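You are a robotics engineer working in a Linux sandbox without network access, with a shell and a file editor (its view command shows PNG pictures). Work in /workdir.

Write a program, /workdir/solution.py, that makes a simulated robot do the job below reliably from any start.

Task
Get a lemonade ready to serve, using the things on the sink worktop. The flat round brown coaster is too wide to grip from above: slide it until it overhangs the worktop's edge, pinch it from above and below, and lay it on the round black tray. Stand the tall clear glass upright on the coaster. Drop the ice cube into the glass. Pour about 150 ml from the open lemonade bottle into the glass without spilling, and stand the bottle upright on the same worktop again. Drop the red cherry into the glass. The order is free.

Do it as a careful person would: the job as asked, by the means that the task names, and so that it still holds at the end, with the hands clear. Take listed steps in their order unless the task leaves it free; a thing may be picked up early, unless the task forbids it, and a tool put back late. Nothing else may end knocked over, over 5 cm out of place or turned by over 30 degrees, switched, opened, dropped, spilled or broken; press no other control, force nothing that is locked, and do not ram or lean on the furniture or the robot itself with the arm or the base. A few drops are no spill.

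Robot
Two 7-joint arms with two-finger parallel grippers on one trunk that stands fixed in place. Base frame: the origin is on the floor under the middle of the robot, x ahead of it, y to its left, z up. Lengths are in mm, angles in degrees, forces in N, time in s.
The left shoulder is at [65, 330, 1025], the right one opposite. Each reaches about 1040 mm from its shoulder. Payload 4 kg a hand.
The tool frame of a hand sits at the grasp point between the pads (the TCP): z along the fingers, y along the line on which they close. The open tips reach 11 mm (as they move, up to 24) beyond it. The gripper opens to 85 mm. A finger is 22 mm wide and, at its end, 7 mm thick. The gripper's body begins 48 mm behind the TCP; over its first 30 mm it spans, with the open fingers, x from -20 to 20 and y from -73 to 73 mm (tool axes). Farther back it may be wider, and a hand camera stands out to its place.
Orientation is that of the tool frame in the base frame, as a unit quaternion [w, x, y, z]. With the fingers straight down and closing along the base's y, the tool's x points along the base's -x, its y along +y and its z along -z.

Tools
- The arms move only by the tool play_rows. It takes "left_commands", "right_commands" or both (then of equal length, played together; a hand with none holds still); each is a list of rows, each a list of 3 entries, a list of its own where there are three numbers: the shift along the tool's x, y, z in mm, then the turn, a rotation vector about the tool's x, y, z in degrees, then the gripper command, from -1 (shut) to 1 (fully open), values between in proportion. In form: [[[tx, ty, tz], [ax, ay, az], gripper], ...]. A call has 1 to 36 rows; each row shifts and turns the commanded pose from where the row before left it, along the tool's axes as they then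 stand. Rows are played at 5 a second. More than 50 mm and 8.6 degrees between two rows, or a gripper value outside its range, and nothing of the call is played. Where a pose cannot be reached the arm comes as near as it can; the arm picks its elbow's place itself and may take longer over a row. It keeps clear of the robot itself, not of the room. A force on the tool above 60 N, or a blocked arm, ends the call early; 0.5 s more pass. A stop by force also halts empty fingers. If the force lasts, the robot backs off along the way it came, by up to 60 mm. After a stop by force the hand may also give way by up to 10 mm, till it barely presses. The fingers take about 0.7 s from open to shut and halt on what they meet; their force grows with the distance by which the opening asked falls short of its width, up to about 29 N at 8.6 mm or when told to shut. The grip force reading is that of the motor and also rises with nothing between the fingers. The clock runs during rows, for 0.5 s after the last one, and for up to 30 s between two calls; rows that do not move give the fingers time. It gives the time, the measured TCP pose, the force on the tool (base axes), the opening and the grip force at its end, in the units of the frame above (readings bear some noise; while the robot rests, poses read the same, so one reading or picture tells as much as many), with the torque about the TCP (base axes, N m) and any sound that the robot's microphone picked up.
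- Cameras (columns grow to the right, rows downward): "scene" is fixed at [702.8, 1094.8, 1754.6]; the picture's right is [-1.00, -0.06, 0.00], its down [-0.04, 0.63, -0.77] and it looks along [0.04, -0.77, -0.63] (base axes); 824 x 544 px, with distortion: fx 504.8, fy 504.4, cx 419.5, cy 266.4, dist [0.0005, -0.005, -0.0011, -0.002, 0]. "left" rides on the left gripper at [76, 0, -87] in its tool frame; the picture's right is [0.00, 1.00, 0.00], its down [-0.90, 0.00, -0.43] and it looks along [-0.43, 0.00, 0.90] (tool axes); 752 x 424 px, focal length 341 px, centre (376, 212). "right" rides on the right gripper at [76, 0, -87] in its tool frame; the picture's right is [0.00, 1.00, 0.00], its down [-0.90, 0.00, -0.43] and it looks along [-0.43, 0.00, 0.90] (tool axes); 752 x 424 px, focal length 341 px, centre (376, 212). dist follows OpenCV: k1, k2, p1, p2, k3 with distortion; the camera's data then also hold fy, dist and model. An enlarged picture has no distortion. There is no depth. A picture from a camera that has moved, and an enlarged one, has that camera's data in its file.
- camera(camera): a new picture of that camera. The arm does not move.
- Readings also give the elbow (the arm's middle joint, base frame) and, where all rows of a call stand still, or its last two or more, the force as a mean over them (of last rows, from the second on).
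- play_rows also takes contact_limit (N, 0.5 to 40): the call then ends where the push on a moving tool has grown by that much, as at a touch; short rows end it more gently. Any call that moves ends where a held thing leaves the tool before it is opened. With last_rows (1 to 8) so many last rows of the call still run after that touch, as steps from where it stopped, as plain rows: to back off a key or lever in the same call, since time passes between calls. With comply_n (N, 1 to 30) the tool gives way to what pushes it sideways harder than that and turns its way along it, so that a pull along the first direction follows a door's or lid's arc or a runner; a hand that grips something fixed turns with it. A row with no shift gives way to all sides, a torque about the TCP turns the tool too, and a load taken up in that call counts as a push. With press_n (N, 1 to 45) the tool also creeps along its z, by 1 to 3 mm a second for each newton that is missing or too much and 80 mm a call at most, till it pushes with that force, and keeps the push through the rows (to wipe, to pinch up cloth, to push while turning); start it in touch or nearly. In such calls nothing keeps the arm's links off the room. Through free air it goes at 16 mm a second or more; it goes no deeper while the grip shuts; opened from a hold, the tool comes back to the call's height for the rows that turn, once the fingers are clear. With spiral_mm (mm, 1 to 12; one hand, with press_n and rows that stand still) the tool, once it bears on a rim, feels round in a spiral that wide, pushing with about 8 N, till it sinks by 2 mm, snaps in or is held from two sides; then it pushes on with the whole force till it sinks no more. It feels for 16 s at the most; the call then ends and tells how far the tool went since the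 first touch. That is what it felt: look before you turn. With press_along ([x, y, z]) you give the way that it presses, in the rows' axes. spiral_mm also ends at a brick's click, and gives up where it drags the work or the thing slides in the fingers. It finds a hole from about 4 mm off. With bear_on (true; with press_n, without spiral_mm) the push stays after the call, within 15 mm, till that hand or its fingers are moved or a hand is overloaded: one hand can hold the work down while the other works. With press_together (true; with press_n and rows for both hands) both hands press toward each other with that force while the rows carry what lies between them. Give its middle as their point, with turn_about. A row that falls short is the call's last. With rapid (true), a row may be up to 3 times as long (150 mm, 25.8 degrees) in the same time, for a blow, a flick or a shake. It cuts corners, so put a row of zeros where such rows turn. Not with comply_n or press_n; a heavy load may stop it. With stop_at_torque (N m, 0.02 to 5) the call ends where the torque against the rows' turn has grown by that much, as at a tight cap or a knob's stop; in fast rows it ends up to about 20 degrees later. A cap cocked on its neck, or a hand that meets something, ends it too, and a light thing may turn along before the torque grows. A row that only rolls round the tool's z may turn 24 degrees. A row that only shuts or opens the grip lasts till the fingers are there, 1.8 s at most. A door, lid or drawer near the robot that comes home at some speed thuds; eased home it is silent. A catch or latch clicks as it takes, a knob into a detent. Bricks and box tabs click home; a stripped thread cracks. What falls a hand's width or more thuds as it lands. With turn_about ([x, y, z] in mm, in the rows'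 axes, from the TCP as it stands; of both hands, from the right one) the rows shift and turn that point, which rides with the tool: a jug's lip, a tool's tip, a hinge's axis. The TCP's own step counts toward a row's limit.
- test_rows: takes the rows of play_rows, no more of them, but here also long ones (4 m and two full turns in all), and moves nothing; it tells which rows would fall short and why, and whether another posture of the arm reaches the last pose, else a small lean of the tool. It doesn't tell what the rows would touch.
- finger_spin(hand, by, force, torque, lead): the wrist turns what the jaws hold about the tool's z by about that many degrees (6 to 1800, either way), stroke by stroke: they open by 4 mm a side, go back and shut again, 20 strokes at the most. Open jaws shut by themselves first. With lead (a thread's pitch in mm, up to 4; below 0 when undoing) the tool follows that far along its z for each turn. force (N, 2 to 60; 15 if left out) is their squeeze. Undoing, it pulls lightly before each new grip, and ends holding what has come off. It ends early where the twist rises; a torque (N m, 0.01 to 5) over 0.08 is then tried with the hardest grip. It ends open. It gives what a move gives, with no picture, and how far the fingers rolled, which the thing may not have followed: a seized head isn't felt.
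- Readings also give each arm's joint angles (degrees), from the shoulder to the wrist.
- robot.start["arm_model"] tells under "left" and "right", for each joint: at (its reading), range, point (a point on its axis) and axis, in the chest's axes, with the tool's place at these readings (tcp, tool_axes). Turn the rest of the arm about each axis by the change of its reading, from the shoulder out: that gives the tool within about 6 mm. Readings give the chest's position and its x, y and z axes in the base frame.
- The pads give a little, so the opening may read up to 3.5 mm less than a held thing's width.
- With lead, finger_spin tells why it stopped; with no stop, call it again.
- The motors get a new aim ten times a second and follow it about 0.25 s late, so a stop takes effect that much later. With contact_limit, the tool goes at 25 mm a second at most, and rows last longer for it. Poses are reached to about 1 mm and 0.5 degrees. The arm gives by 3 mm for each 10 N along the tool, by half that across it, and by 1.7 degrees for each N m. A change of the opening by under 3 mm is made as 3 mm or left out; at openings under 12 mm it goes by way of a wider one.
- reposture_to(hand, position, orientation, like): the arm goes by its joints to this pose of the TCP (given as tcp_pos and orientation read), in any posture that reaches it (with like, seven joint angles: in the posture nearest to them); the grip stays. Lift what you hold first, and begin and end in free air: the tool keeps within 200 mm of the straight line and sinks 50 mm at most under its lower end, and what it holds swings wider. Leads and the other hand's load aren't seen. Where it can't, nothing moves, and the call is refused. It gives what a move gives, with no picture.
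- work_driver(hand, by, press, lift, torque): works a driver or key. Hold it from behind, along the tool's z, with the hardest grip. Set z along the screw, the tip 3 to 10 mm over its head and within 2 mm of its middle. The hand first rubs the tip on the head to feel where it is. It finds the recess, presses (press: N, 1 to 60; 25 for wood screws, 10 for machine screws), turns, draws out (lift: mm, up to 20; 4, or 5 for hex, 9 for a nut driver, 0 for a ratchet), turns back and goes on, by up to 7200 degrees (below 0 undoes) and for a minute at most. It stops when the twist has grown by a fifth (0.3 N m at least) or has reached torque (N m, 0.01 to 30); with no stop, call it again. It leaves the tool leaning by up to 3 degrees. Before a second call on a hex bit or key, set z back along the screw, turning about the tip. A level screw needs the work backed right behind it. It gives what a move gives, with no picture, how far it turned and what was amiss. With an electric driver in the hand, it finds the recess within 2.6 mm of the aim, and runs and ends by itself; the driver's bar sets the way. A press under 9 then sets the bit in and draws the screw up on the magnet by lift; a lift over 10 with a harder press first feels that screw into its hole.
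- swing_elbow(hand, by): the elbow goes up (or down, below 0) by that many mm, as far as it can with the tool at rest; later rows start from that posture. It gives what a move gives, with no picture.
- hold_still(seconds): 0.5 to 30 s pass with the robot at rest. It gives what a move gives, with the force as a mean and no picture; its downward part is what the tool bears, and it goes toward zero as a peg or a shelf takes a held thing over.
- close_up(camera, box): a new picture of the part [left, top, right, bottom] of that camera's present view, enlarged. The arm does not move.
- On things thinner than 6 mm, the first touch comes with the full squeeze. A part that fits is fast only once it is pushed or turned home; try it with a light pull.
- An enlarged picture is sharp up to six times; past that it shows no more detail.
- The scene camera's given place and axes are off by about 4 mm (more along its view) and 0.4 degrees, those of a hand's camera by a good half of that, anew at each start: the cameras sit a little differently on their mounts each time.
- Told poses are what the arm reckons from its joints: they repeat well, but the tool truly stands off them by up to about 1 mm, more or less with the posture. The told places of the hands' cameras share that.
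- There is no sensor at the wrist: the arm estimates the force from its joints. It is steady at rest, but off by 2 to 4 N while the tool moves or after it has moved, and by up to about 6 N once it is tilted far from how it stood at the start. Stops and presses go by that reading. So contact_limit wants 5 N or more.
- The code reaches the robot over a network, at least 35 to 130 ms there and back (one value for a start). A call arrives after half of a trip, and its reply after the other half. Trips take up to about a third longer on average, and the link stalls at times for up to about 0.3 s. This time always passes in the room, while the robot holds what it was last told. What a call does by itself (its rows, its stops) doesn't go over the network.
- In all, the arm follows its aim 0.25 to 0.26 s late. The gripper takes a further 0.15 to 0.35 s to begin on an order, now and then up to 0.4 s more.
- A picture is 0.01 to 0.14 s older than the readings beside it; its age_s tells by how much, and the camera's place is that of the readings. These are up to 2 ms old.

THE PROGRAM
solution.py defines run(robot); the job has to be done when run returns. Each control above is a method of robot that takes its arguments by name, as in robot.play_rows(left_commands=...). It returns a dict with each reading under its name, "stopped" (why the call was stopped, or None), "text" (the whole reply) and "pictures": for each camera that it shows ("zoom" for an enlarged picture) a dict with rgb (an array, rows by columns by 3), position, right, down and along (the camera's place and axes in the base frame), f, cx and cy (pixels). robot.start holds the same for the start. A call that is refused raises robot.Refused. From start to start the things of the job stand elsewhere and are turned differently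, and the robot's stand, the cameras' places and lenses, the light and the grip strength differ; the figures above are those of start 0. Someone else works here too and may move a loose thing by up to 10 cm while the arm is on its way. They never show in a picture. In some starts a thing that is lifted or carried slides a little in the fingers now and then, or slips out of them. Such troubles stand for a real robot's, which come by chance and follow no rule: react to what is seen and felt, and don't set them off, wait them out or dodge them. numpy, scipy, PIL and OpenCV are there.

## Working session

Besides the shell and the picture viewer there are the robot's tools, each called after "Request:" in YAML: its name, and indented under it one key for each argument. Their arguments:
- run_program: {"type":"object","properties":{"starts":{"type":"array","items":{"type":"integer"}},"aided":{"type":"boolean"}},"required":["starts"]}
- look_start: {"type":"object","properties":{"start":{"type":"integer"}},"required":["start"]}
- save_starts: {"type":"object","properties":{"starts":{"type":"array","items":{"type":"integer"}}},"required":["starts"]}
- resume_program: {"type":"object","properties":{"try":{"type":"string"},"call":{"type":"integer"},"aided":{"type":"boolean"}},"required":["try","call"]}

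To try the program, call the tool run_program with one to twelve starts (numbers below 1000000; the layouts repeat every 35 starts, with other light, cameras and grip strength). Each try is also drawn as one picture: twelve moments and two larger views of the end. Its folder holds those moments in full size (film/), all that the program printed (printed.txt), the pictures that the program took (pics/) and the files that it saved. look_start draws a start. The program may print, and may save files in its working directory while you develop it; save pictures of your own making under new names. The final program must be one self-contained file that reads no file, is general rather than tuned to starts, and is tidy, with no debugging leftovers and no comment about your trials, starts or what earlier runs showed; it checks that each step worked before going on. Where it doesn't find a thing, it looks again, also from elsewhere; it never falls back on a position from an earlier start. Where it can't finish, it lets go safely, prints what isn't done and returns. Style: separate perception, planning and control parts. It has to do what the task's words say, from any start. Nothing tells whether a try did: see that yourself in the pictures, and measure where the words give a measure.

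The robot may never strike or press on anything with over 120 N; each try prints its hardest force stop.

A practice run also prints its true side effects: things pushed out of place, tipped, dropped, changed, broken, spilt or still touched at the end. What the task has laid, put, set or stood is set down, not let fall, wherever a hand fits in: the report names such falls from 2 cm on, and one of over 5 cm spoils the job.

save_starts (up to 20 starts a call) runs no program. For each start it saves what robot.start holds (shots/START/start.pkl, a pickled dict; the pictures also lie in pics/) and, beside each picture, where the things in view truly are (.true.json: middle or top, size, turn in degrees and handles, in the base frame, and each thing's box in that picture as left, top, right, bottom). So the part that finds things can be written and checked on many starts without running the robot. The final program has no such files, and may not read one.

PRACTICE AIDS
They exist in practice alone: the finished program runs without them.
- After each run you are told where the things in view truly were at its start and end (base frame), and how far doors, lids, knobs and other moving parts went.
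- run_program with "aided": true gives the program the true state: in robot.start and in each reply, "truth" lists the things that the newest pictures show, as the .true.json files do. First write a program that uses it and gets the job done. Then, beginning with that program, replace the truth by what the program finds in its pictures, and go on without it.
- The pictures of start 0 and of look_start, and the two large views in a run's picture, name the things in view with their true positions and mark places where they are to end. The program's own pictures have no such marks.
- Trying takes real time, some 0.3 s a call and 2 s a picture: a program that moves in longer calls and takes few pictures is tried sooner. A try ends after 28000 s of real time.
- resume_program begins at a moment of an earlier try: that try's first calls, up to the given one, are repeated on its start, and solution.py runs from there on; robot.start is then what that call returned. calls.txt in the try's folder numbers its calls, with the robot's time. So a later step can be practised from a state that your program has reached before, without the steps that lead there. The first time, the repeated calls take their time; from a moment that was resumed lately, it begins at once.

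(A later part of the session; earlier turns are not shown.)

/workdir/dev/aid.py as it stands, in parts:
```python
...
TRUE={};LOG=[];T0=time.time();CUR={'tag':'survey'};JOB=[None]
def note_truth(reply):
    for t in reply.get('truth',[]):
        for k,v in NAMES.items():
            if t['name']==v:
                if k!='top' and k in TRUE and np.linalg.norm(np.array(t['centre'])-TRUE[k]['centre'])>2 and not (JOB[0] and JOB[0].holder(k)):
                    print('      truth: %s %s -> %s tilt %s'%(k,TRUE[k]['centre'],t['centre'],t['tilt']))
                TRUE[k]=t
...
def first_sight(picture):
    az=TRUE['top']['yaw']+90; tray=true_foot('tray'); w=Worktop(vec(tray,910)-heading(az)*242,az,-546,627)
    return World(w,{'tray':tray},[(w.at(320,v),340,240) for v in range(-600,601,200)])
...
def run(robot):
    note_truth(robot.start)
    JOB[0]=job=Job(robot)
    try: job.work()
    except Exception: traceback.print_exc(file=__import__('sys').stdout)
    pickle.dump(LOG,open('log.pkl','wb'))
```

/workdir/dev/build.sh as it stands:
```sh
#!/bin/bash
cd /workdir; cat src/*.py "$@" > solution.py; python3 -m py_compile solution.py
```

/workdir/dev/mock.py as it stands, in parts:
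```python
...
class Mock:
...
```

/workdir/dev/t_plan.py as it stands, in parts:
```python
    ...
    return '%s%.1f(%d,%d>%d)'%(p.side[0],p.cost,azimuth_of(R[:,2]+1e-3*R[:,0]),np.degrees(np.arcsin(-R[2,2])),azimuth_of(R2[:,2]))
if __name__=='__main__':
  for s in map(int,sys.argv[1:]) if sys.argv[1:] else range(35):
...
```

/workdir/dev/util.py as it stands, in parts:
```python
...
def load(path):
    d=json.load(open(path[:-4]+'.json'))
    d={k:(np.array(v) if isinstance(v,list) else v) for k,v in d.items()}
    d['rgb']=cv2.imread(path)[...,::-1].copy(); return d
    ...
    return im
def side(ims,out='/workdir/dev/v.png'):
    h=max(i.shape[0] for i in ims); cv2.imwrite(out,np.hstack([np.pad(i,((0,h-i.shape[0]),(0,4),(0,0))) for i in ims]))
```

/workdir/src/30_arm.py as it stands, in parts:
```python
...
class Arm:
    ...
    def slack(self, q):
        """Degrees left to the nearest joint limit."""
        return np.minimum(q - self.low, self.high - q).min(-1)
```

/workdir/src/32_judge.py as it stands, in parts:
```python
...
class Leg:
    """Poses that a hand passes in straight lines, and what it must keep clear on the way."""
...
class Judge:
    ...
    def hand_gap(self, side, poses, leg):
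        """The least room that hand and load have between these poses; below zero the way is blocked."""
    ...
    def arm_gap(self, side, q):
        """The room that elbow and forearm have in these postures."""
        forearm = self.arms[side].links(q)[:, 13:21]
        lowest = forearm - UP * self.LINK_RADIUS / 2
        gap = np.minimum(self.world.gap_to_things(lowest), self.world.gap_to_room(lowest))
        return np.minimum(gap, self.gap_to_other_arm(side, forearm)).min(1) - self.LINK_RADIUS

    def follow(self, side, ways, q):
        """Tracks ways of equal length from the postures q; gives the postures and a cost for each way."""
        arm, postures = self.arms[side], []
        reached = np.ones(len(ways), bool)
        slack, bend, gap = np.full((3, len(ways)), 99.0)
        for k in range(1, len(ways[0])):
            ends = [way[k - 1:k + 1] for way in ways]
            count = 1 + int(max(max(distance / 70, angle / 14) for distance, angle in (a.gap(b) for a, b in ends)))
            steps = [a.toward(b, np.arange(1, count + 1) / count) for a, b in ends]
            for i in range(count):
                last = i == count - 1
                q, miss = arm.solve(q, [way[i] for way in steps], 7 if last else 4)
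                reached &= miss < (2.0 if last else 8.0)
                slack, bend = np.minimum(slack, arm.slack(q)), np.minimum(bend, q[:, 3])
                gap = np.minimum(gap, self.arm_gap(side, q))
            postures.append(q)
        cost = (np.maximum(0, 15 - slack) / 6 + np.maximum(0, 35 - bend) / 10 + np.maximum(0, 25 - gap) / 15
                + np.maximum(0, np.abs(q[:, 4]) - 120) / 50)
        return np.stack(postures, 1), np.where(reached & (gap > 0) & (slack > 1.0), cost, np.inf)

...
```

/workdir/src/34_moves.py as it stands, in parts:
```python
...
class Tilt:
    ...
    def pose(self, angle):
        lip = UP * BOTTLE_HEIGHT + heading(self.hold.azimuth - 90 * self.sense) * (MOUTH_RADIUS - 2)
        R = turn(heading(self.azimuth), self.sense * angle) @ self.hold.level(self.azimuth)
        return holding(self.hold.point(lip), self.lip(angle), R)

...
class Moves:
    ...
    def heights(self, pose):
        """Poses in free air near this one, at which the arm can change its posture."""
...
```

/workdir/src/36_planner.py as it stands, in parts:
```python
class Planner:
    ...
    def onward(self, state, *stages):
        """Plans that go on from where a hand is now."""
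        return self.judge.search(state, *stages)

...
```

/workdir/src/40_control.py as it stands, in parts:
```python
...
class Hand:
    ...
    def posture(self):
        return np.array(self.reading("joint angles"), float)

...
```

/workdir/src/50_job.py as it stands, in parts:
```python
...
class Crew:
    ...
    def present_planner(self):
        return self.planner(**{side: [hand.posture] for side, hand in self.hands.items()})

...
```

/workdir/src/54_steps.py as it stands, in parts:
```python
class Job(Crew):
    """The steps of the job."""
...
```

```bash
cd /workdir
python3 - <<'EOF'
s=open('src/32_judge.py').read()
s=s.replace('''                + np.maximum(0, np.abs(q[:, 4]) - 120) / 50)''','''                + np.maximum(0, np.abs(q[:, [2, 4]]) - [60, 120]).sum(1) / 40)''')
open('src/32_judge.py','w').write(s)
s=open('src/52_look.py').read()
s=s.replace("47, 570","49, 540")
open('src/52_look.py','w').write(s)
EOF
dev/build.sh dev/aid.py; export OMP_NUM_THREADS=1 OPENBLAS_NUM_THREADS=1; (python3 dev/mock.py $(seq 0 17) > /tmp/p1.txt &  python3 dev/mock.py $(seq 18 34) > /tmp/p2.txt; wait); cat /tmp/p1.txt /tmp/p2.txt | cut -c1-300
```

```text
0 OK sim 168 cpu 16 swings 3 hits [] []
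1 FAIL sim 6 cpu 0 swings 1 hits [] ['recent call last):']
2 FAIL sim 6 cpu 0 swings 1 hits [] ['recent call last):']
3 FAIL sim 0 cpu 0 swings 0 hits [] ['recent call last):']
4 FAIL sim 0 cpu 0 swings 0 hits [] ['recent call last):']
5 OK sim 184 cpu 17 swings 6 hits [] []
6 OK sim 165 cpu 16 swings 1 hits [] []
7 OK sim 165 cpu 16 swings 3 hits [] []
8 FAIL sim 6 cpu 0 swings 1 hits [] ['recent call last):']
9 FAIL sim 6 cpu 0 swings 1 hits [] ['recent call last):']
10 FAIL sim 0 cpu 0 swings 0 hits [] ['recent call last):']
11 OK sim 175 cpu 18 swings 3 hits [] []
12 FAIL sim 0 cpu 0 swings 0 hits [] ['recent call last):']
13 OK sim 175 cpu 19 swings 4 hits [] []
14 OK sim 169 cpu 18 swings 3 hits [] []
15 FAIL sim 0 cpu 0 swings 0 hits [] ['recent call last):']
16 OK sim 177 cpu 17 swings 5 hits [] []
17 FAIL sim 0 cpu 0 swings 0 hits [] ['recent call last):']
18 FAIL sim 3 cpu 0 swings 0 hits [] ['recent call last):']
19 OK sim 176 cpu 15 swings 5 hits [] []
20 FAIL sim 0 cpu 0 swings 0 hits [] ['recent call last):']
21 OK sim 177 cpu 15 swings 5 hits [] []
22 OK sim 156 cpu 13 swings 2 hits [] []
23 OK sim 180 cpu 23 swings 4 hits [] []
24 FAIL sim 6 cpu 1 swings 1 hits [] ['recent call last):']
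25 FAIL sim 3 cpu 1 swings 0 hits [] ['recent call last):']
26 FAIL sim 0 cpu 0 swings 0 hits [] ['recent call last):']
27 OK sim 185 cpu 18 swings 7 hits [] []
28 OK sim 168 cpu 18 swings 3 hits [] ['ch [9.28206846]']
29 FAIL sim 6 cpu 1 swings 1 hits [] ['recent call last):']
30 OK sim 182 cpu 19 swings 5 hits [] []
31 FAIL sim 0 cpu 0 swings 0 hits [] ['recent call last):']
32 OK sim 180 cpu 16 swings 5 hits [] []
33 OK sim 174 cpu 18 swings 5 hits [] []
34 OK sim 160 cpu 14 swings 4 hits [] []
```

```bash
cd /workdir; for n in 1 3 18; do tail -14 /tmp/mock/$n.txt | cut -c1-170 | grep -v '^    '; done; grep -B6 -A3 MOCK /tmp/mock/28.txt | cut -c1-150
```

```text
  File "/workdir/solution.py", line 1546, in run
  File "/workdir/solution.py", line 1474, in work
  File "/workdir/solution.py", line 1271, in survey
  File "/workdir/solution.py", line 1260, in view
  File "/workdir/solution.py", line 1230, in travel
solution.Trouble: the left hand has no free way
  File "/workdir/solution.py", line 1474, in work
  File "/workdir/solution.py", line 1268, in survey
  File "/workdir/solution.py", line 1240, in stand_by
  File "/workdir/solution.py", line 1230, in travel
solution.Trouble: the right hand has no free way
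  File "/workdir/solution.py", line 1546, in run
  File "/workdir/solution.py", line 1474, in work
  File "/workdir/solution.py", line 1271, in survey
  File "/workdir/solution.py", line 1260, in view
  File "/workdir/solution.py", line 1230, in travel
solution.Trouble: the left hand has no free way
   98r  0.0   77.2 r play  2 [781, 5, 1045] F [0, 0, 0] w 62 28 q [23, 42, -2, 96, 0, -39, 2]  ['']
   98r  0.0   79.9 r play 15 [781, 5, 1018] F [0, 0, 0] w 62 28 q [25, 45, 1, 97, 1, -43, -1] touch ['']
   98r  0.0   80.6 r play  1 [781, 5, 1018] F [0, 0, 0] w 85.0 0 q [25, 45, 1, 97, 1, -43, -1]  ['']
   98r  0.0   82.5 r play  7 [665, -49, 1050] F [0, 0, 0] w 85.0 0 q [25, 31, 1, 122, 1, -53, -1]  ['']
   98r  0.0        pic 331 camera right stand:glass
   98r  0.0        pic 332 close_up right stand:glass
MOCK: out of reach [9.28206846]
  100r  0.1   88.0 r play 25 [289, -658, 1270] F [0, 0, 0] w 85.0 0 q [-32, 0, 23, 69, 0, 91, 0]  ['']
  101r  0.1   90.7 l play 11 [627, 451, 1017] F [0, 0, 0] w 62.0 0 q [-30, 25, -1, 94, -47, 48, 87]  ['']
  101r  0.0        pic 333 camera left approach:ice
```

```bash
cd /workdir; wc -l src/* dev/aid.py; cat > /tmp/a.py <<'EOF'
import sys; sys.path.insert(0,'/workdir/dev')
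from mock import *
for n in (1,3,18,20):
    m=Mock(n);S.TRUE.clear();S.note_truth(m.start);j=S.Job(m);j.world=S.first_sight(None);pl=j.present_planner()
    for k in S.SIDES:
        h=j.hands[k];st=h.state
        print(n,k,h.pose.p.round(),h.posture.round(),'gap',pl.judge.hand_gap(k,[h.pose],S.Leg([])).round(),'arm',pl.judge.arm_gap(k,h.posture[None]).round(),'slack',pl.arms[k].slack(h.posture).round(1),len(pl.onward(st,pl.moves.heights(h.pose))))
EOF
python3 /tmp/a.py
```

```text
   16 src/00_head.py
    9 src/05_things.py
  108 src/10_geometry.py
  164 src/15_world.py
  149 src/20_picture.py
   83 src/30_arm.py
  137 src/32_judge.py
  287 src/34_moves.py
   94 src/36_planner.py
  134 src/40_control.py
   69 src/50_job.py
   28 src/52_look.py
  144 src/54_steps.py
   64 src/56_pour.py
   62 dev/aid.py
 1548 total
1 right [ 330. -180. 1271.] [ 26.   4.  -4.  61.   0. 116. 151.] gap 111.0 arm [258.] slack 1.4 2
1 left [ 358.  112. 1271.] [ 26.  13. -15.  50.   4. 117. 141.] gap 104.0 arm [227.] slack -0.4 0
3 right [ 287. -245. 1271.] [ 95. -14.  51.  71.  12. 117. 140.] gap 154.0 arm [261.] slack -0.4 0
3 left [ 374.  335. 1129.] [112. -37.  64.  93.  33. 103. 135.] gap 45.0 arm [170.] slack 14.4 4
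18 right [ 283. -600. 1271.] [ -37.    9.   19.   54.   -3.  117. -126.] gap 155.0 arm [254.] slack 0.3 0
18 left [ 356.  122. 1271.] [ 30.  12.  -6.  52.   2. 117. 144.] gap 104.0 arm [233.] slack -0.1 0
20 right [ 356. -120. 1271.] [ 30.  12.  -7.  51.   2. 117. 143.] gap 104.0 arm [237.] slack -0.2 0
20 left [ 312.  210. 1271.] [ 44.  -1.  18.  66.   0. 115. 154.] gap 127.0 arm [262.] slack 1.6 2
```

```bash
cd /workdir; sed -i 's/reached \& (gap > 0) \& (slack > 1.0)/reached \& (gap > 0)/' src/32_judge.py
dev/build.sh dev/aid.py; export OMP_NUM_THREADS=1 OPENBLAS_NUM_THREADS=1; (python3 dev/mock.py 1 2 3 4 8 9 10 12 15 > /tmp/p1.txt &  python3 dev/mock.py 17 18 20 24 25 26 29 31 > /tmp/p2.txt; wait); cat /tmp/p1.txt /tmp/p2.txt | cut -c1-300
```

```text
1 OK sim 186 cpu 25 swings 7 hits [] []
2 OK sim 175 cpu 25 swings 3 hits [] []
3 OK sim 163 cpu 19 swings 3 hits [] []
4 OK sim 159 cpu 20 swings 3 hits [] []
8 OK sim 170 cpu 20 swings 5 hits [] []
9 OK sim 175 cpu 22 swings 6 hits [] []
10 OK sim 175 cpu 27 swings 1 hits [] ['lay the coaster on the tray: the glass was in the way.']
12 OK sim 183 cpu 21 swings 5 hits [] []
15 OK sim 178 cpu 30 swings 6 hits [] []
17 OK sim 184 cpu 25 swings 3 hits [] ['lay the coaster on the tray: the glass was in the way.']
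18 OK sim 170 cpu 20 swings 4 hits [] []
20 OK sim 161 cpu 26 swings 5 hits [] []
24 OK sim 150 cpu 15 swings 2 hits [] []
25 OK sim 178 cpu 19 swings 4 hits [] []
26 OK sim 152 cpu 67 swings 2 hits [] []
29 OK sim 176 cpu 21 swings 5 hits [] []
31 OK sim 181 cpu 20 swings 6 hits [] []
```

Request:
run_program:
  starts: [1,4,6,17]
  aided: true

```text
start 1: the program ran to its end; ended at 210 s after 129 calls; force stops 0; side effects: cherry broken; picture: runs/009_start1/film.png
truly, at the start (base frame, mm): coaster middle [641.0, -342.0, 913.0], turned -108.0 degrees; round tray middle [720.0, 50.0, 922.0], turned 180.0 degrees; tall glass middle [588.0, -205.0, 985.0], turned 107.0 degrees; ice cube middle [573.0, 474.0, 922.0], turned 170.0 degrees; lemonade bottle middle [678.0, 361.0, 1026.0], turned -29.0 degrees; right sink unit worktop top [788.0, 90.0, 910.0], turned -90.0 degrees; cocktail cherry middle [560.0, -130.0, 919.0], turned 180.0 degrees
truly, at the end (base frame, mm): coaster middle [727.0, 46.0, 917.0], turned -118.0 degrees; round tray middle [720.0, 50.0, 922.0], turned 180.0 degrees; tall glass middle [728.0, 46.0, 995.0], turned 168.0 degrees; ice cube middle [725.0, 45.0, 947.0], turned 103.0 degrees; lemonade bottle middle [678.0, 361.0, 1026.0], turned -29.0 degrees; right sink unit worktop top [788.0, 90.0, 910.0], turned -90.0 degrees; cocktail cherry middle [670.0, -62.0, 919.0], turned -88.0 degrees; spray bottle middle [988.0, -110.0, 1045.0], turned -120.0 degrees; washing-up liquid middle [998.0, 190.0, 1022.0], turned -100.0 degrees
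truly, parts that move: spray bottle trigger turns from 0 (shut) to 20 (open) degrees: -0 at the start, -0 to -0 on the way, -0 at the end; sink unit cupboard door turns from 0 (shut) to 94 (open) degrees: 0 at the start, 0 to 0 on the way, 0 at the end
ose_up left drop:glass
  411r  3.7  173.4 l play  7 [722, 48, 1109] F [2, 2, 4] w 26.0 42 q [36, 31, 24, 69, -21, 44, 14]  
      truth: ice [726.0, 47.0, 1092.0] -> [724.0, 48.0, 948.0] tilt 90
  414r  2.6  174.8 l play  1 [722, 47, 1109] F [3, 0, 4] w 43.6 0 q [36, 31, 24, 69, -21, 44, 14]  ['heard: thud']
      truth: ice [724.0, 48.0, 948.0] -> [725.0, 45.0, 947.0] tilt 90
  416r  2.0  176.3 l play  4 [654, 77, 1125] F [2, 1, 4] w 43.6 0 q [40, 20, 25, 82, -17, 41, 13]  
  416r  0.8        pic 39 camera left drop:ice
  417r  0.8        pic 40 close_up left drop:ice
  424r  4.6  182.1 l play 16 [288, 656, 1269] F [-1, 1, 0] w 85.2 0 q [41, -14, 72, 70, 21, 94, -17]  
  435r 10.1  192.7 r repo  0 [445, -234, 1270] F [1, -2, 2] w 85.2 0 q [-14, -9, -3, 87, -32, 77, 52]  
  437r  2.5  194.5 r play  6 [444, -234, 1015] F [1, 0, 2] w 56.4 0 q [-9, -1, 0, 129, -55, 38, 92]  
  439r  0.9  195.4 r play  1 [444, -233, 1015] F [0, 0, 2] w 56.4 0 q [-9, -1, 0, 129, -54, 38, 90]  
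  439r  0.8        pic 41 camera right approach:cherry
  440r  0.7        pic 42 close_up right approach:cherry
  442r  1.5  197.1 r play  3 [476, -206, 958] F [0, -1, 1] w 56.4 0 q [-6, 10, -5, 132, -76, 26, 110]  
  442r  0.8        pic 43 camera right approach:cherry
  443r  0.6        pic 44 close_up right approach:cherry
  445r  1.6  198.8 r play  4 [535, -151, 973] F [0, -1, 2] w 56.4 0 q [3, 15, -5, 120, -64, 22, 90]  
  449r  4.6  202.9 r play 18 [556, -133, 938] F [0, -1, 3] w 56.4 0 q [0, 22, -13, 119, -73, 15, 98]  
  452r  2.6  204.5 r play  1 [556, -133, 938] F [0, -1, 2] w 12.4 42 q [0, 22, -13, 118, -72, 16, 98]  
  458r  6.1  208.1 r play 14 [659, 8, 1127] F [0, -3, 1] w 10.4 42 q [43, 26, 22, 73, -17, 44, 11]  
While trying to drop the cherry into the glass: the right hand was stopped: its load is gone.
      truth: cherry [663.0, 10.0, 1108.0] -> [670.0, -62.0, 919.0] tilt 97
  461r  2.3  209.7 r play  1 [660, 8, 1127] F [0, -1, 2] w 85.2 0 q [43, 26, 22, 73, -17, 44, 12]  ['heard: thud']
  462r  0.8        pic 45 camera right recover:cherry
  462r  0.7        pic 46 close_up right recover:cherry
While trying to drop the cherry into the glass: no way was found to take the cherry.
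While trying to drop the cherry into the glass: no way was found to take the cherry.
While trying to drop the cherry into the glass: no way was found to take the cherry.
While trying to drop the cherry into the glass: no way was found to take the cherry.
Not done: drop the cherry into the glass

start 4: the program ran to its end; ended at 154 s after 122 calls; force stops 0; side effects: cherry broken; picture: runs/009_start4/film.png
truly, at the start (base frame, mm): coaster middle [182.0, -715.0, 913.0], turned 174.0 degrees; round tray middle [544.0, -474.0, 922.0], turned 135.0 degrees; tall glass middle [445.0, -911.0, 985.0], turned 61.0 degrees; ice cube middle [427.0, -283.0, 922.0], turned -133.0 degrees; lemonade bottle middle [908.0, -185.0, 1026.0], turned 2.0 degrees; right sink unit worktop top [621.0, -493.0, 910.0], turned -135.0 degrees; cocktail cherry middle [304.0, -488.0, 919.0], turned 135.0 degrees
truly, at the end (base frame, mm): coaster middle [549.0, -471.0, 917.0], turned -129.0 degrees; round tray middle [544.0, -474.0, 922.0], turned 135.0 degrees; tall glass middle [549.0, -471.0, 995.0], turned 61.0 degrees; ice cube middle [544.0, -477.0, 947.0], turned -92.0 degrees; lemonade bottle middle [908.0, -185.0, 1026.0], turned 2.0 degrees; right sink unit worktop top [621.0, -493.0, 910.0], turned -135.0 degrees; cocktail cherry middle [490.0, -469.0, 919.0], turned 180.0 degrees; spray bottle trigger middle [657.0, -766.0, 1135.0], turned to -0.0 degrees (shut 0.0, open 20.0); spray bottle middle [621.0, -776.0, 1045.0], turned -165.0 degrees; washing-up liquid middle [840.0, -571.0, 1022.0], turned -145.0 degrees
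truly, parts that move: spray bottle trigger turns from 0 (shut) to 20 (open) degrees: -0 at the start, -0 to -0 on the way, -0 at the end; sink unit cupboard door turns from 0 (shut) to 94 (open) degrees: 0 at the start, 0 to 0 on the way, 0 at the end
 F [0, 0, 1] w 26.1 39 q [97, 31, 78, 132, 15, 25, -81]  
  336r  5.8  128.8 r play 13 [506, -406, 1125] F [-1, -2, 0] w 26.1 39 q [82, 16, 85, 101, 20, 56, -64]  
  337r  0.9        pic 37 camera right drop:glass
  338r  1.0        pic 38 close_up right drop:glass
  344r  5.5  131.1 r play  7 [546, -469, 1110] F [-1, -1, 2] w 26.1 39 q [59, 20, 74, 98, 13, 48, -54]  
      truth: ice [547.0, -473.0, 1095.0] -> [544.0, -477.0, 947.0] tilt 90
  347r  3.4  132.3 r play  1 [546, -468, 1109] F [-1, -1, 1] w 44.7 0 q [59, 20, 74, 98, 13, 48, -54]  ['heard: thud']
  349r  2.2  133.7 r play  4 [505, -406, 1126] F [2, 0, -1] w 44.7 0 q [82, 15, 85, 101, 21, 56, -65]  
  350r  0.9        pic 39 camera right drop:ice
  351r  0.8        pic 40 close_up right drop:ice
  360r  5.3  138.4 r play 12 [374, -533, 1037] F [1, -1, 2] w 56.7 0 q [88, -34, 89, 98, 34, 84, -37]  
  361r  0.9  139.3 r play  1 [375, -534, 1039] F [1, 0, 3] w 56.7 0 q [88, -34, 88, 98, 34, 84, -37]  
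  362r  0.8        pic 41 camera right approach:cherry
  363r  0.7        pic 42 close_up right approach:cherry
  365r  2.2  140.8 r play  3 [338, -510, 983] F [2, -1, 1] w 56.7 0 q [82, -33, 87, 112, 35, 73, -40]  
  366r  0.9        pic 43 camera right approach:cherry
  367r  0.7        pic 44 close_up right approach:cherry
  368r  1.8  142.1 r play  2 [304, -488, 981] F [2, 0, 0] w 56.7 0 q [74, -32, 78, 119, 33, 72, -42]  
  373r  4.4  146.3 r play 18 [304, -488, 937] F [3, -1, 0] w 56.7 0 q [79, -33, 86, 124, 37, 64, -45]  
  376r  3.5  148.0 r play  1 [304, -488, 936] F [3, -1, 0] w 12.0 39 q [79, -33, 86, 124, 37, 64, -45]  
  384r  6.5  151.8 r play 14 [469, -449, 1125] F [0, 0, 1] w 9.6 38 q [81, -25, 68, 101, 37, 68, -35]  
While trying to drop the cherry into the glass: the right hand was stopped: its load is gone.
      truth: cherry [476.0, -453.0, 1110.0] -> [490.0, -469.0, 919.0] tilt 95
  387r  3.0  153.6 r play  1 [469, -449, 1125] F [0, 0, 2] w 85.2 0 q [81, -26, 68, 101, 37, 68, -34]  ['heard: thud']
  388r  0.9        pic 45 camera right recover:cherry
  388r  0.8        pic 46 close_up right recover:cherry
While trying to drop the cherry into the glass: no way was found to take the cherry.
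While trying to drop the cherry into the glass: no way was found to take the cherry.
While trying to drop the cherry into the glass: no way was found to take the cherry.
While trying to drop the cherry into the glass: no way was found to take the cherry.
Not done: drop the cherry into the glass

start 6: the program ran to its end; ended at 275 s after 195 calls; force stops 0; side effects: cherry broken; picture: runs/009_start6/film.png
truly, at the start (base frame, mm): coaster middle [633.0, 45.0, 913.0], turned 110.0 degrees; round tray middle [720.0, 350.0, 922.0], turned 180.0 degrees; tall glass middle [954.0, -102.0, 985.0], turned 33.0 degrees; ice cube middle [557.0, 577.0, 922.0], turned 129.0 degrees; lemonade bottle middle [656.0, 792.0, 1026.0], turned -173.0 degrees; right sink unit worktop top [788.0, 391.0, 910.0], turned -90.0 degrees; cocktail cherry middle [560.0, 170.0, 919.0], turned -180.0 degrees
truly, at the end (base frame, mm): coaster middle [721.0, 351.0, 917.0], turned 105.0 degrees; round tray middle [720.0, 350.0, 922.0], turned -180.0 degrees; tall glass middle [722.0, 350.0, 995.0], turned 65.0 degrees; lemonade bottle middle [658.0, 792.0, 1026.0], turned -178.0 degrees; right sink unit worktop top [788.0, 391.0, 910.0], turned -90.0 degrees; lid middle [850.0, 700.0, 918.0], turned -180.0 degrees; spray bottle middle [988.0, 191.0, 1045.0], turned -120.0 degrees; spray bottle trigger middle [1006.0, 222.0, 1135.0], turned to -0.0 degrees (shut 0.0, open 20.0)
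truly, parts that move: spray bottle trigger turns from 0 (shut) to 20 (open) degrees: -0 at the start, -0 to -0 on the way, -0 at the end; sink unit cupboard door turns from 0 (shut) to 94 (open) degrees: 0 at the start, 0 to 0 on the way, 0 at the end
 -> [724.0, 363.0, 942.0] tilt 99
  501r  2.0  225.8 l play  4 [642, 347, 1127] F [1, -1, 2] w 32.9 0 q [-22, 12, -24, 92, 11, 36, -9]  
  502r  0.9        pic 59 camera left drop:cherry
  503r  0.9        pic 60 close_up left drop:cherry
  511r  5.3  231.2 l play 10 [518, 733, 1076] F [1, -3, 0] w 85.1 0 q [-100, 54, -63, 127, 24, -51, 34]  
  514r  2.1  232.9 l play  1 [516, 735, 1075] F [2, -2, -1] w 85.1 0 q [-100, 55, -63, 126, 26, -50, 34]  
  515r  0.9        pic 61 camera left approach:bottle
  516r  0.8        pic 62 close_up left approach:bottle
  518r  2.0  234.4 l play  3 [578, 759, 1075] F [-1, -2, 1] w 85.1 0 q [-92, 57, -61, 116, 23, -47, 33]  
  519r  0.9        pic 63 camera left approach:bottle
  519r  0.9        pic 64 close_up left approach:bottle
  523r  3.2  237.2 l play  9 [655, 792, 1010] F [-1, -3, 0] w 85.1 0 q [-80, 68, -56, 102, 25, -47, 35]  
  526r  3.8  239.1 l play  1 [655, 792, 1010] F [0, -3, 0] w 57.2 24 q [-80, 67, -56, 102, 25, -47, 36]  
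  552r 23.5  250.5 r play 30 [599, 188, 1062] F [1, 1, 2] w 85.1 0 q [-2, 89, -93, 106, 176, 52, -86]  
  553r  1.1        pic 65 camera right pour:glass
  555r  1.1        pic 66 close_up right pour:glass
  566r  9.8  255.7 l play 19 [718, 461, 1066] F [1, -1, -3] w 57.2 24 q [-58, 57, -61, 120, 10, -58, 42]  
  573r  6.7  258.7 l play 12 [718, 459, 1052] F [0, -2, -2] w 57.2 24 q [-48, 49, -42, 121, 15, -64, 70]  
  574r  1.2        pic 67 camera right lip
  575r  1.2        pic 68 close_up right lip
  582r  7.0  262.1 l play 12 [719, 461, 1066] F [-1, -2, -4] w 57.2 24 q [-58, 57, -60, 120, 10, -59, 42]  
  591r  8.0  266.3 l play 15 [656, 792, 1066] F [0, -2, -2] w 57.2 23 q [-85, 64, -62, 99, 31, -34, 29]  
  595r  3.5  267.6 l play  3 [656, 791, 1035] F [-2, -1, -1] w 57.2 23 q [-85, 68, -61, 100, 32, -36, 32]  
  603r  8.1  271.1 l play 15 [656, 792, 1010] F [0, -1, 2] w 57.2 23 q [-84, 71, -60, 99, 34, -38, 32] stopped in row 14 (left hand): the force on the tool changed by as much as was asked; the commanded pose now l ["stopped in row 14 (left hand): the force on the tool changed by as much as was asked; the commanded pose now lies on the row's line, as far along as
  606r  2.8  272.4 l play  1 [656, 792, 1010] F [-1, -1, 2] w 85.1 0 q [-84, 71, -60, 99, 34, -38, 32]  
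  609r  3.4  274.8 l play  9 [532, 753, 1075] F [0, -3, 1] w 85.1 0 q [-102, 59, -66, 119, 35, -39, 29]  
  610r  0.9        pic 69 camera left stand:bottle
  611r  0.8        pic 70 close_up left stand:bottle

start 17: the program ran to its end; ended at 255 s after 180 calls; force stops 0; side effects: cherry broken; picture: runs/009_start17/film.png
truly, at the start (base frame, mm): coaster middle [656.0, -515.0, 913.0], turned 108.0 degrees; round tray middle [720.0, -50.0, 922.0], turned 180.0 degrees; tall glass middle [526.0, -492.0, 985.0], turned 110.0 degrees; ice cube middle [557.0, 229.0, 922.0], turned -131.0 degrees; lemonade bottle middle [774.0, 249.0, 1026.0], turned 134.0 degrees; right sink unit worktop top [788.0, -10.0, 910.0], turned -90.0 degrees; cocktail cherry middle [560.0, -230.0, 919.0], turned 180.0 degrees
truly, at the end (base frame, mm): coaster middle [720.0, -48.0, 917.0], turned 91.0 degrees; round tray middle [720.0, -50.0, 922.0], turned 180.0 degrees; tall glass middle [721.0, -49.0, 995.0], turned 150.0 degrees; lemonade bottle middle [774.0, 252.0, 1026.0], turned 128.0 degrees; right sink unit worktop top [788.0, -10.0, 910.0], turned -90.0 degrees; lid middle [850.0, 300.0, 918.0], turned 180.0 degrees; washing-up liquid middle [998.0, 90.0, 1022.0], turned -100.0 degrees
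truly, parts that move: spray bottle trigger turns from 0 (shut) to 20 (open) degrees: -0 at the start, -0 to -0 on the way, -0 at the end
 524r  1.4  214.0 l play  1 [288, 657, 1270] F [-2, -2, 2] w 85.2 0 q [-40, 0, 15, 69, 0, 92, 0]  
  533r  8.4  221.2 l repo  0 [629, 227, 1270] F [-3, 2, -2] w 85.2 0 q [27, 2, -1, 109, -81, -36, 70]  
  536r  2.7  222.6 l play  4 [628, 227, 1106] F [-1, 0, -1] w 85.2 0 q [26, 17, -3, 127, -50, -52, 28]  
  537r  1.1  223.4 l play  1 [629, 228, 1106] F [0, 0, -1] w 85.2 0 q [26, 17, -3, 127, -50, -52, 28]  
  538r  0.8        pic 55 camera left approach:bottle
  539r  0.7        pic 56 close_up left approach:bottle
  541r  2.7  224.8 l play  3 [693, 236, 1093] F [-4, 3, -1] w 85.2 0 q [22, 24, -1, 119, -42, -48, 25]  
  542r  0.9        pic 57 camera left approach:bottle
  543r  0.8        pic 58 close_up left approach:bottle
  547r  3.9  227.5 l play 10 [774, 249, 1010] F [-5, 0, -1] w 85.2 0 q [16, 40, 0, 109, -32, -51, 16]  
  551r  4.0  229.4 l play  1 [773, 248, 1011] F [-3, -1, 2] w 58.5 29 q [17, 41, 0, 109, -32, -52, 16]  
  564r 10.8  235.2 r play 24 [516, -50, 1064] F [1, 1, 0] w 84.8 0 q [98, 118, 134, 133, -116, 55, 20]  
  565r  1.5        pic 59 camera right pour:glass
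  566r  0.9        pic 60 close_up right pour:glass
  574r  6.6  239.0 l play 13 [776, 46, 1065] F [-5, 3, -4] w 58.5 26 q [3, 40, -20, 98, 15, -33, 2]  
  581r  6.9  242.0 l play 12 [775, 46, 1052] F [-2, 2, -4] w 58.5 26 q [26, 40, 6, 102, 0, -43, 42]  
  582r  1.0        pic 61 camera right lip
  583r  1.0        pic 62 close_up right lip
  590r  6.9  245.1 l play 12 [777, 47, 1065] F [-4, 1, -5] w 58.5 27 q [3, 40, -20, 98, 15, -33, 2]  
  597r  6.4  247.7 l play  9 [774, 248, 1065] F [-3, 2, -5] w 58.5 26 q [1, 33, -8, 110, -2, -41, 6]  
  600r  3.0  248.9 l play  3 [774, 249, 1034] F [-3, 5, -6] w 58.5 26 q [1, 36, -8, 111, -2, -46, 6]  
  605r  5.3  251.3 l play 15 [774, 249, 1021] F [-1, 2, -3] w 58.5 26 q [1, 38, -8, 112, -2, -49, 6] stopped in row 9 (left hand): the force on the tool changed by as much as was asked; the commanded pose now li ["stopped in row 9 (left hand): the force on the tool changed by as much as was asked; the commanded pose now lies on the row's line, as far along as 
      truth: bottle [775.0, 249.0, 1027.0] -> [774.0, 252.0, 1026.0] tilt 0
  607r  2.0  252.4 l play  1 [774, 249, 1022] F [-2, 2, 0] w 85.2 0 q [1, 38, -8, 112, -2, -48, 6]  
  611r  3.4  254.8 l play  9 [648, 263, 1113] F [-5, 3, -1] w 85.2 0 q [-1, 15, -9, 129, -2, -42, 4]  
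  612r  0.9        pic 63 camera left stand:bottle
  612r  0.8        pic 64 close_up left stand:bottle
```

```bash
cd /workdir
cat > dev/lg.sh <<'EOF'
#!/bin/bash
# dev/lg.sh RUN START [width]
grep -v ' pic ' /workdir/runs/$1_start$2/printed.txt | sed -e 's/stopped in row \([0-9]*\) ([a-z]* hand): the force on the tool changed.*/TOUCH r\1/' -e 's/^ *[0-9]*r *[0-9.]* //' -e 's/, /,/g' | cut -c1-${3:-150}
EOF
chmod +x dev/lg.sh; dev/lg.sh 009 6; ls runs/009_start6/ runs/009_start6/pics | head -30
```

```text
   4.6 r play 16 [289,-658,1270] F [0,1,-1] w 85.1 0 q [-82,1,-27,67,1,92,0]  
  12.8 l repo  0 [425,567,1270] F [-1,-4,0] w 85.1 0 q [-38,-18,0,104,-10,40,12]  
  13.8 l play  2 [424,567,1205] F [0,-1,2] w 85.1 0 q [-36,-18,1,116,-12,28,15]  
  17.2 l play  4 [382,730,1206] F [-1,-2,1] w 85.1 0 q [-33,20,68,88,-73,96,101]  
  19.2 l play  2 [392,814,1205] F [-1,-2,1] w 85.1 0 q [-61,39,47,53,-82,112,97]  
  22.7 l play 10 [290,658,1270] F [0,0,0] w 85.1 0 q [-4,-2,50,70,2,91,-1]  
  28.7 r play 18 [424,133,1207] F [3,2,-1] w 85.1 0 q [-93,-68,-45,32,-58,110,-52]  
  34.5 r play  4 [380,-28,1205] F [3,1,-1] w 85.1 0 q [-54,-2,-126,101,56,68,-90]  
  36.8 r play  2 [380,-28,1270] F [2,0,0] w 85.1 0 q [-52,-1,-124,89,53,76,-80]  
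  44.5 r repo  0 [426,-193,1270] F [1,1,-1] w 85.1 0 q [-2,-23,-2,107,-33,50,40]  
  45.8 r play  2 [425,-193,1206] F [1,2,0] w 85.1 0 q [0,-24,-2,118,-38,40,47]  
  50.3 r play 12 [290,-658,1269] F [2,1,0] w 85.1 0 q [-40,0,16,69,0,91,0]  
  55.0 l play 16 [574,46,1062] F [0,-1,2] w 55.3 0 q [31,29,-3,66,11,72,-36]  
  56.0 l play  1 [570,46,1065] F [0,-1,1] w 55.3 0 q [32,29,-3,66,11,72,-37]  
  57.8 l play  4 [631,45,994] F [-1,0,1] w 55.3 0 q [28,38,-3,64,10,66,-34]  
  60.8 l play 10 [700,45,942] F [-1,-2,2] w 55.3 0 q [26,50,-2,51,9,66,-30]  
  62.6 l play  6 [700,45,932] F [-2,-2,6] w 55.7 1 q [26,50,-2,52,10,65,-30]  
While trying to lay the coaster on the tray: the fingertips did not come down on the worktop.
  65.9 l play  8 [676,45,1073] F [-2,-1,0] w 55.3 0 q [27,45,-2,36,9,86,-28]  
  67.6 l play  3 [570,44,1065] F [0,-1,1] w 55.3 0 q [32,29,-2,67,10,72,-36]  
  68.6 l play  1 [571,45,1063] F [-1,0,1] w 55.3 0 q [32,29,-2,66,10,72,-36]  
  70.5 l play  4 [630,46,994] F [-1,-1,-1] w 55.3 0 q [29,38,-2,64,10,66,-33]  
  73.6 l play 10 [700,44,942] F [1,0,1] w 55.3 0 q [26,49,-2,51,9,66,-30]  
  75.5 l play  6 [701,45,932] F [-1,0,5] w 55.7 1 q [26,50,-2,52,9,65,-30]  
While trying to lay the coaster on the tray: the fingertips did not come down on the worktop.
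  79.2 l play  8 [677,45,1075] F [-1,1,-1] w 55.3 0 q [28,45,-1,35,8,87,-28]  
  80.8 l play  3 [570,45,1064] F [1,-1,2] w 55.3 0 q [33,29,-2,67,10,72,-36]  
  82.6 l play  4 [630,44,994] F [-2,-1,0] w 55.3 0 q [29,38,-1,64,9,65,-33]  
  85.7 l play 10 [700,45,941] F [-1,-1,1] w 55.3 0 q [26,49,-1,51,8,66,-29]  
  87.5 l play  6 [701,45,932] F [-2,0,5] w 55.7 0 q [26,50,-1,52,8,65,-30]  
While trying to lay the coaster on the tray: the fingertips did not come down on the worktop.
  91.2 l play  8 [678,45,1074] F [0,-2,-1] w 55.3 0 q [28,45,-1,35,8,86,-28]  
  92.8 l play  3 [570,45,1064] F [1,0,0] w 55.3 0 q [33,29,-1,67,9,72,-36]  
  94.7 l play  4 [630,46,994] F [0,-1,1] w 55.3 0 q [30,38,-1,63,9,66,-33]  
  97.7 l play 10 [700,46,942] F [-1,0,1] w 55.3 0 q [27,50,-1,51,8,66,-29]  
  99.7 l play  6 [700,45,933] F [0,1,3] w 55.3 0 q [27,50,-1,52,8,65,-29] TOUCH r6
 100.5 l play  1 [700,45,934] F [1,0,1] w 55.3 0 q [27,50,0,53,8,64,-30]  
      truth: coaster [633.0,45.0,913.0] -> [493.0,45.0,913.0] tilt 0
 104.0 l play 14 [542,44,934] F [1,-1,1] w 55.3 0 q [36,31,1,88,11,49,-42]  
 106.4 l play  9 [499,44,1045] F [0,-1,0] w 55.3 0 q [39,21,0,82,10,65,-42]  
 111.5 l play 14 [402,29,1033] F [1,-1,2] w 50.4 0 q [88,42,6,124,85,87,-75]  
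 114.4 l play  9 [430,34,912] F [0,-3,1] w 50.4 0 q [84,62,7,121,89,84,-92]  
 116.5 l play  7 [445,36,913] F [-1,-3,1] w 50.4 0 q [83,61,8,121,92,83,-93]  
 118.1 l play  1 [445,36,913] F [-1,-3,1] w 6.1 23 q [83,61,8,121,92,83,-93]  
 125.4 l play 27 [697,348,1167] F [0,-3,2] w 6.1 23 q [-7,13,-7,89,4,28,87]  
 129.6 l play 16 [697,350,983] F [0,-2,1] w 6.1 22 q [0,25,2,110,8,-5,82]  
      truth: coaster [734.0,351.0,950.0] -> [730.0,351.0,945.0] tilt 36
 131.0 l play  1 [697,350,983] F [0,-2,1] w 26.0 0 q [0,25,2,110,8,-5,82]  
      truth: coaster [730.0,351.0,945.0] -> [722.0,351.0,917.0] tilt 0
 134.7 l play 15 [655,348,948] F [2,-2,1] w 26.0 0 q [1,25,4,120,8,-15,82]  
 136.3 l play  5 [614,347,1056] F [1,-2,0] w 26.0 0 q [-8,9,-7,117,10,4,80]  
 142.5 l play 18 [288,657,1269] F [0,-2,-1] w 85.1 0 q [-6,-2,47,70,2,91,-1]  
 149.3 r play 26 [811,-140,1036] F [3,1,0] w 85.1 0 q [40,47,41,102,13,-46,-37]  
 150.3 r play  1 [811,-138,1036] F [2,1,0] w 85.1 0 q [40,47,41,102,13,-46,-37]  
 151.8 r play  3 [873,-122,1024] F [1,0,-1] w 85.1 0 q [36,54,40,88,14,-39,-41]  
 154.4 r play  8 [954,-102,1010] F [2,2,-1] w 85.1 0 q [31,62,37,67,16,-28,-46]  
 156.1 r play  1 [954,-102,1010] F [1,1,-1] w 61.9 24 q [31,62,37,67,16,-28,-45]  
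 162.6 r play 26 [720,352,1064] F [0,3,-2] w 61.9 24 q [56,59,25,57,25,-17,-46]  
 164.0 r play  2 [724,350,1046] F [0,0,-1] w 61.9 24 q [57,61,28,57,21,-19,-44]  
 167.9 r play 16 [722,351,1020] F [0,2,1] w 61.9 24 q [58,64,29,58,18,-22,-42] TOUCH r16
 169.3 r play  1 [722,350,1020] F [0,1,0] w 85.1 0 q [57,63,29,58,19,-21,-43]  
 171.4 r play  7 [633,259,1052] F [0,0,1] w 85.1 0 q [66,48,35,91,14,-37,-36]  
 180.1 r play 31 [289,-657,1274] F [2,1,2] w 85.1 0 q [58,-27,63,69,41,104,-32]  
 183.1 l play  8 [437,480,1016] F [0,-1,1] w 62.3 0 q [-14,-3,-8,131,51,26,-74]  
 184.8 l play  3 [468,505,961] F [-1,-3,0] w 62.3 0 q [-15,8,-4,132,81,18,-102]  
 186.6 l play  4 [532,557,972] F [-1,-1,0] w 62.3 0 q [-23,16,-6,119,65,17,-80]  
 190.8 l play 18 [553,574,940] F [-3,-2,1] w 62.3 0 q [-16,22,4,118,82,11,-97]  
 192.5 l play  1 [553,574,940] F [-3,-2,1] w 26.0 24 q [-16,22,4,118,82,11,-97]  
 196.7 l play 16 [644,349,1126] F [0,0,0] w 26.0 24 q [-39,16,-47,92,24,38,-19]  
 199.0 l play  7 [717,352,1110] F [-1,-1,1] w 26.0 24 q [-27,26,-40,80,32,42,-23]  
      truth: ice [722.0,352.0,1092.0] -> [724.0,349.0,949.0] tilt 82
 200.2 l play  1 [717,352,1110] F [-1,-1,1] w 44.1 0 q [-27,26,-40,80,32,42,-23]  ['heard: thud']
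      truth: ice [724.0,349.0,949.0] -> [719.0,342.0,947.0] tilt 90
 201.6 l play  4 [643,349,1124] F [2,-1,0] w 44.1 0 q [-38,16,-47,92,25,38,-20]  
 206.1 l play  8 [415,112,1016] F [0,-2,2] w 56.0 0 q [43,13,-20,114,52,62,-114]  
 207.0 l play  1 [417,111,1014] F [0,-2,2] w 56.0 0 q [42,13,-20,113,52,62,-112]  
 208.8 l play  3 [454,127,958] F [-1,-2,3] w 56.0 0 q [40,19,-16,118,61,52,-120]  
 210.7 l play  4 [530,158,974] F [-1,-2,1] w 56.0 0 q [31,21,-12,111,61,47,-107]  
 215.1 l play 19 [556,168,937] F [1,0,2] w 56.0 0 q [30,26,-9,112,67,42,-112]  
 216.7 l play  1 [556,168,937] F [1,0,2] w 15.6 24 q [30,26,-9,112,67,42,-112]  
 220.7 l play 15 [642,348,1128] F [0,-3,0] w 15.2 24 q [-21,12,-23,93,10,36,-8]  
 223.0 l play  7 [718,350,1111] F [-2,0,1] w 15.2 24 q [-16,23,-22,81,16,38,-12]  
      truth: cherry [723.0,350.0,1093.0] -> [719.0,365.0,945.0] tilt 71
 224.4 l play  1 [718,350,1112] F [-1,0,1] w 32.9 0 q [-17,23,-22,81,16,39,-12]  ['heard: thud']
      truth: cherry [719.0,365.0,945.0] -> [724.0,363.0,942.0] tilt 99
 225.8 l play  4 [642,347,1127] F [1,-1,2] w 32.9 0 q [-22,12,-24,92,11,36,-9]  
 231.2 l play 10 [518,733,1076] F [1,-3,0] w 85.1 0 q [-100,54,-63,127,24,-51,34]  
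 232.9 l play  1 [516,735,1075] F [2,-2,-1] w 85.1 0 q [-100,55,-63,126,26,-50,34]  
 234.4 l play  3 [578,759,1075] F [-1,-2,1] w 85.1 0 q [-92,57,-61,116,23,-47,33]  
 237.2 l play  9 [655,792,1010] F [-1,-3,0] w 85.1 0 q [-80,68,-56,102,25,-47,35]  
 239.1 l play  1 [655,792,1010] F [0,-3,0] w 57.2 24 q [-80,67,-56,102,25,-47,36]  
 250.5 r play 30 [599,188,1062] F [1,1,2] w 85.1 0 q [-2,89,-93,106,176,52,-86]  
 255.7 l play 19 [718,461,1066] F [1,-1,-3] w 57.2 24 q [-58,57,-61,120,10,-58,42]  
 258.7 l play 12 [718,459,1052] F [0,-2,-2] w 57.2 24 q [-48,49,-42,121,15,-64,70]  
 262.1 l play 12 [719,461,1066] F [-1,-2,-4] w 57.2 24 q [-58,57,-60,120,10,-59,42]  
 266.3 l play 15 [656,792,1066] F [0,-2,-2] w 57.2 23 q [-85,64,-62,99,31,-34,29]  
 267.6 l play  3 [656,791,1035] F [-2,-1,-1] w 57.2 23 q [-85,68,-61,100,32,-36,32]  
 271.1 l play 15 [656,792,1010] F [0,-1,2] w 57.2 23 q [-84,71,-60,99,34,-38,32] TOUCH r14
 272.4 l play  1 [656,792,1010] F [-1,-1,2] w 85.1 0 q [-84,71,-60,99,34,-38,32]  
 274.8 l play  9 [532,753,1075] F [0,-3,1] w 85.1 0 q [-102,59,-66,119,35,-39,29]  
runs/009_start6/:
calls.txt
film
film.png
log.pkl
pics
printed.txt
solution.py

runs/009_start6/pics:
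000_left.json
000_left.png
000_right.json
000_right.png
000_scene.json
000_scene.png
001_scene.json
001_scene.png
007_left.json
007_left.png
008_zoom.json
008_zoom.png
011_left.json
011_left.png
012_zoom.json
012_zoom.png
016_left.json
016_left.png
017_zoom.json
017_zoom.png
```

View /workdir/runs/009_start17/film.png

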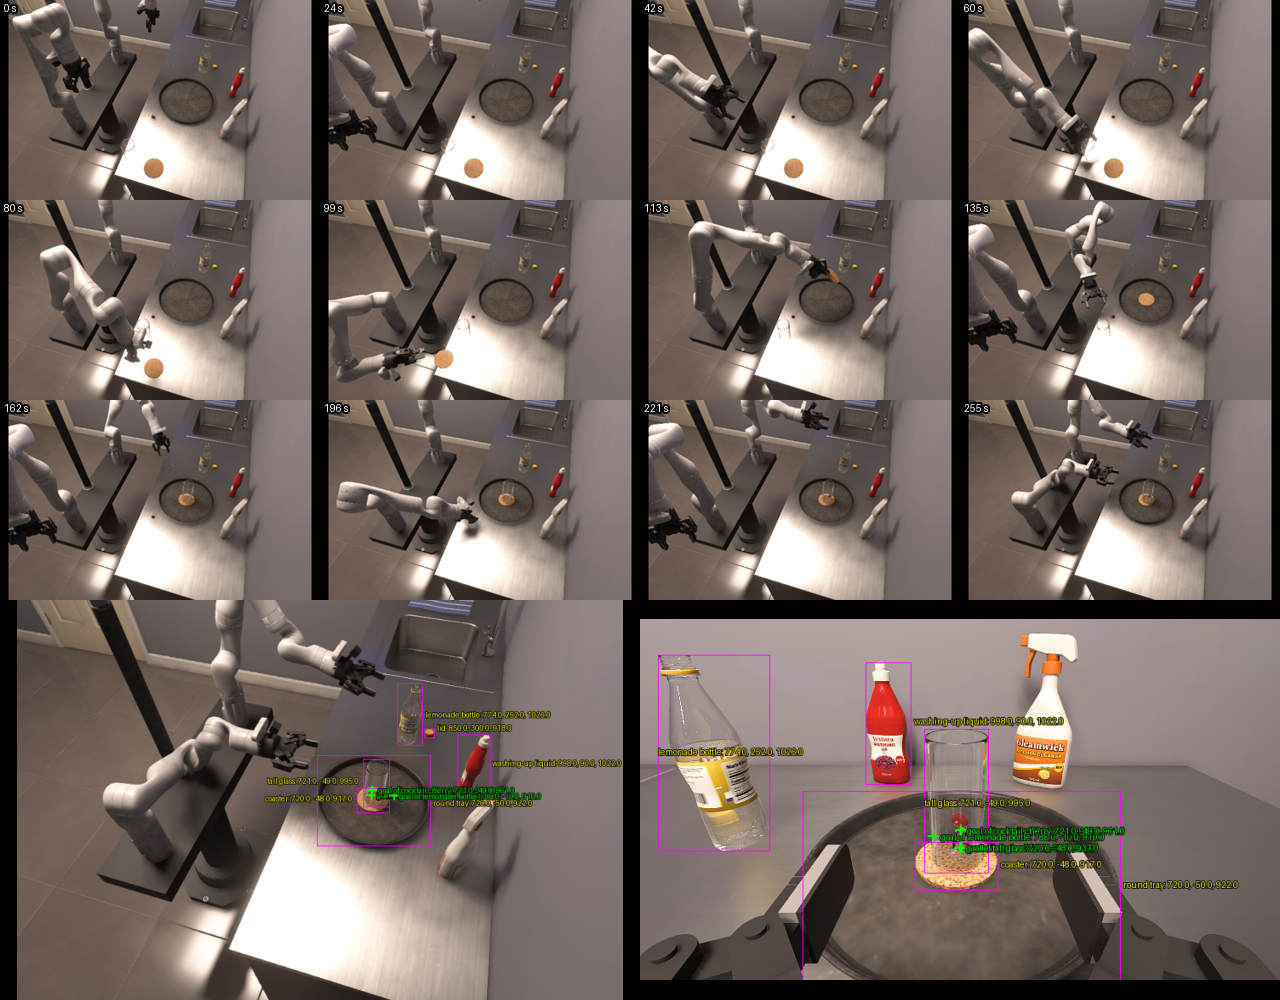

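```bash
cd /workdir; cat > dev/ds.py <<'EOF'
"""Dataset of the pictures taken in aided runs."""
import sys,glob,pickle,json,cv2,numpy as np; sys.path.insert(0,'/workdir'); sys.path.insert(0,'/workdir/dev')
def shots(run):
    d=run if run.startswith('/') else '/workdir/runs/'+run
    L=pickle.load(open(d+'/log.pkl','rb'));F=[f for f in sorted(glob.glob(d+'/pics/*.png'),key=lambda f:int(f.split('/')[-1].split('_')[0])) if not f.split('/')[-1].startswith('000_')]
    if isinstance(L,dict): L=L['pics']
    assert len(L)==len(F),(run,len(L),len(F))
    for k,(l,f) in enumerate(zip(L,F)): l['file']=f;l['k']=k;l['run']=d.split('/')[-1]
    return L
def data(l):
    d=json.load(open(l['file'][:-4]+'.json'));d['rgb']=cv2.imread(l['file'])[...,::-1].copy();return d
def sheet(ims,cols,scale=1,out='/workdir/dev/v.png'):
    ims=[cv2.resize(i,None,fx=scale,fy=scale,interpolation=cv2.INTER_AREA) for i in ims]
    h=max(i.shape[0] for i in ims);w=max(i.shape[1] for i in ims)
    ims=[np.pad(i,((0,h-i.shape[0]+2),(0,w-i.shape[1]+2),(0,0))) for i in ims];ims+=[np.zeros_like(ims[0])]*(-len(ims)%cols)
    cv2.imwrite(out,np.vstack([np.hstack(ims[i:i+cols]) for i in range(0,len(ims),cols)]))
def label(im,t): 
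    im=np.ascontiguousarray(im);cv2.putText(im,t,(4,20),0,.7,(0,0,0),4);cv2.putText(im,t,(4,20),0,.7,(0,255,255),1);return im
if __name__=='__main__':
    L=shots(sys.argv[1]);ks=[int(k) for k in sys.argv[4:]]
    sheet([label(cv2.imread(L[k]['file']),'%d %s'%(k,L[k]['tag'])) for k in ks],int(sys.argv[2]),float(sys.argv[3]))
EOF
python3 dev/ds.py 009_start1 3 0.66 1 3 5 2 4 6 7 9 11 8 10 12; cat runs/009_start1/pics/008_zoom.json
```

```text
cat: runs/009_start1/pics/008_zoom.json: No such file or directory
```

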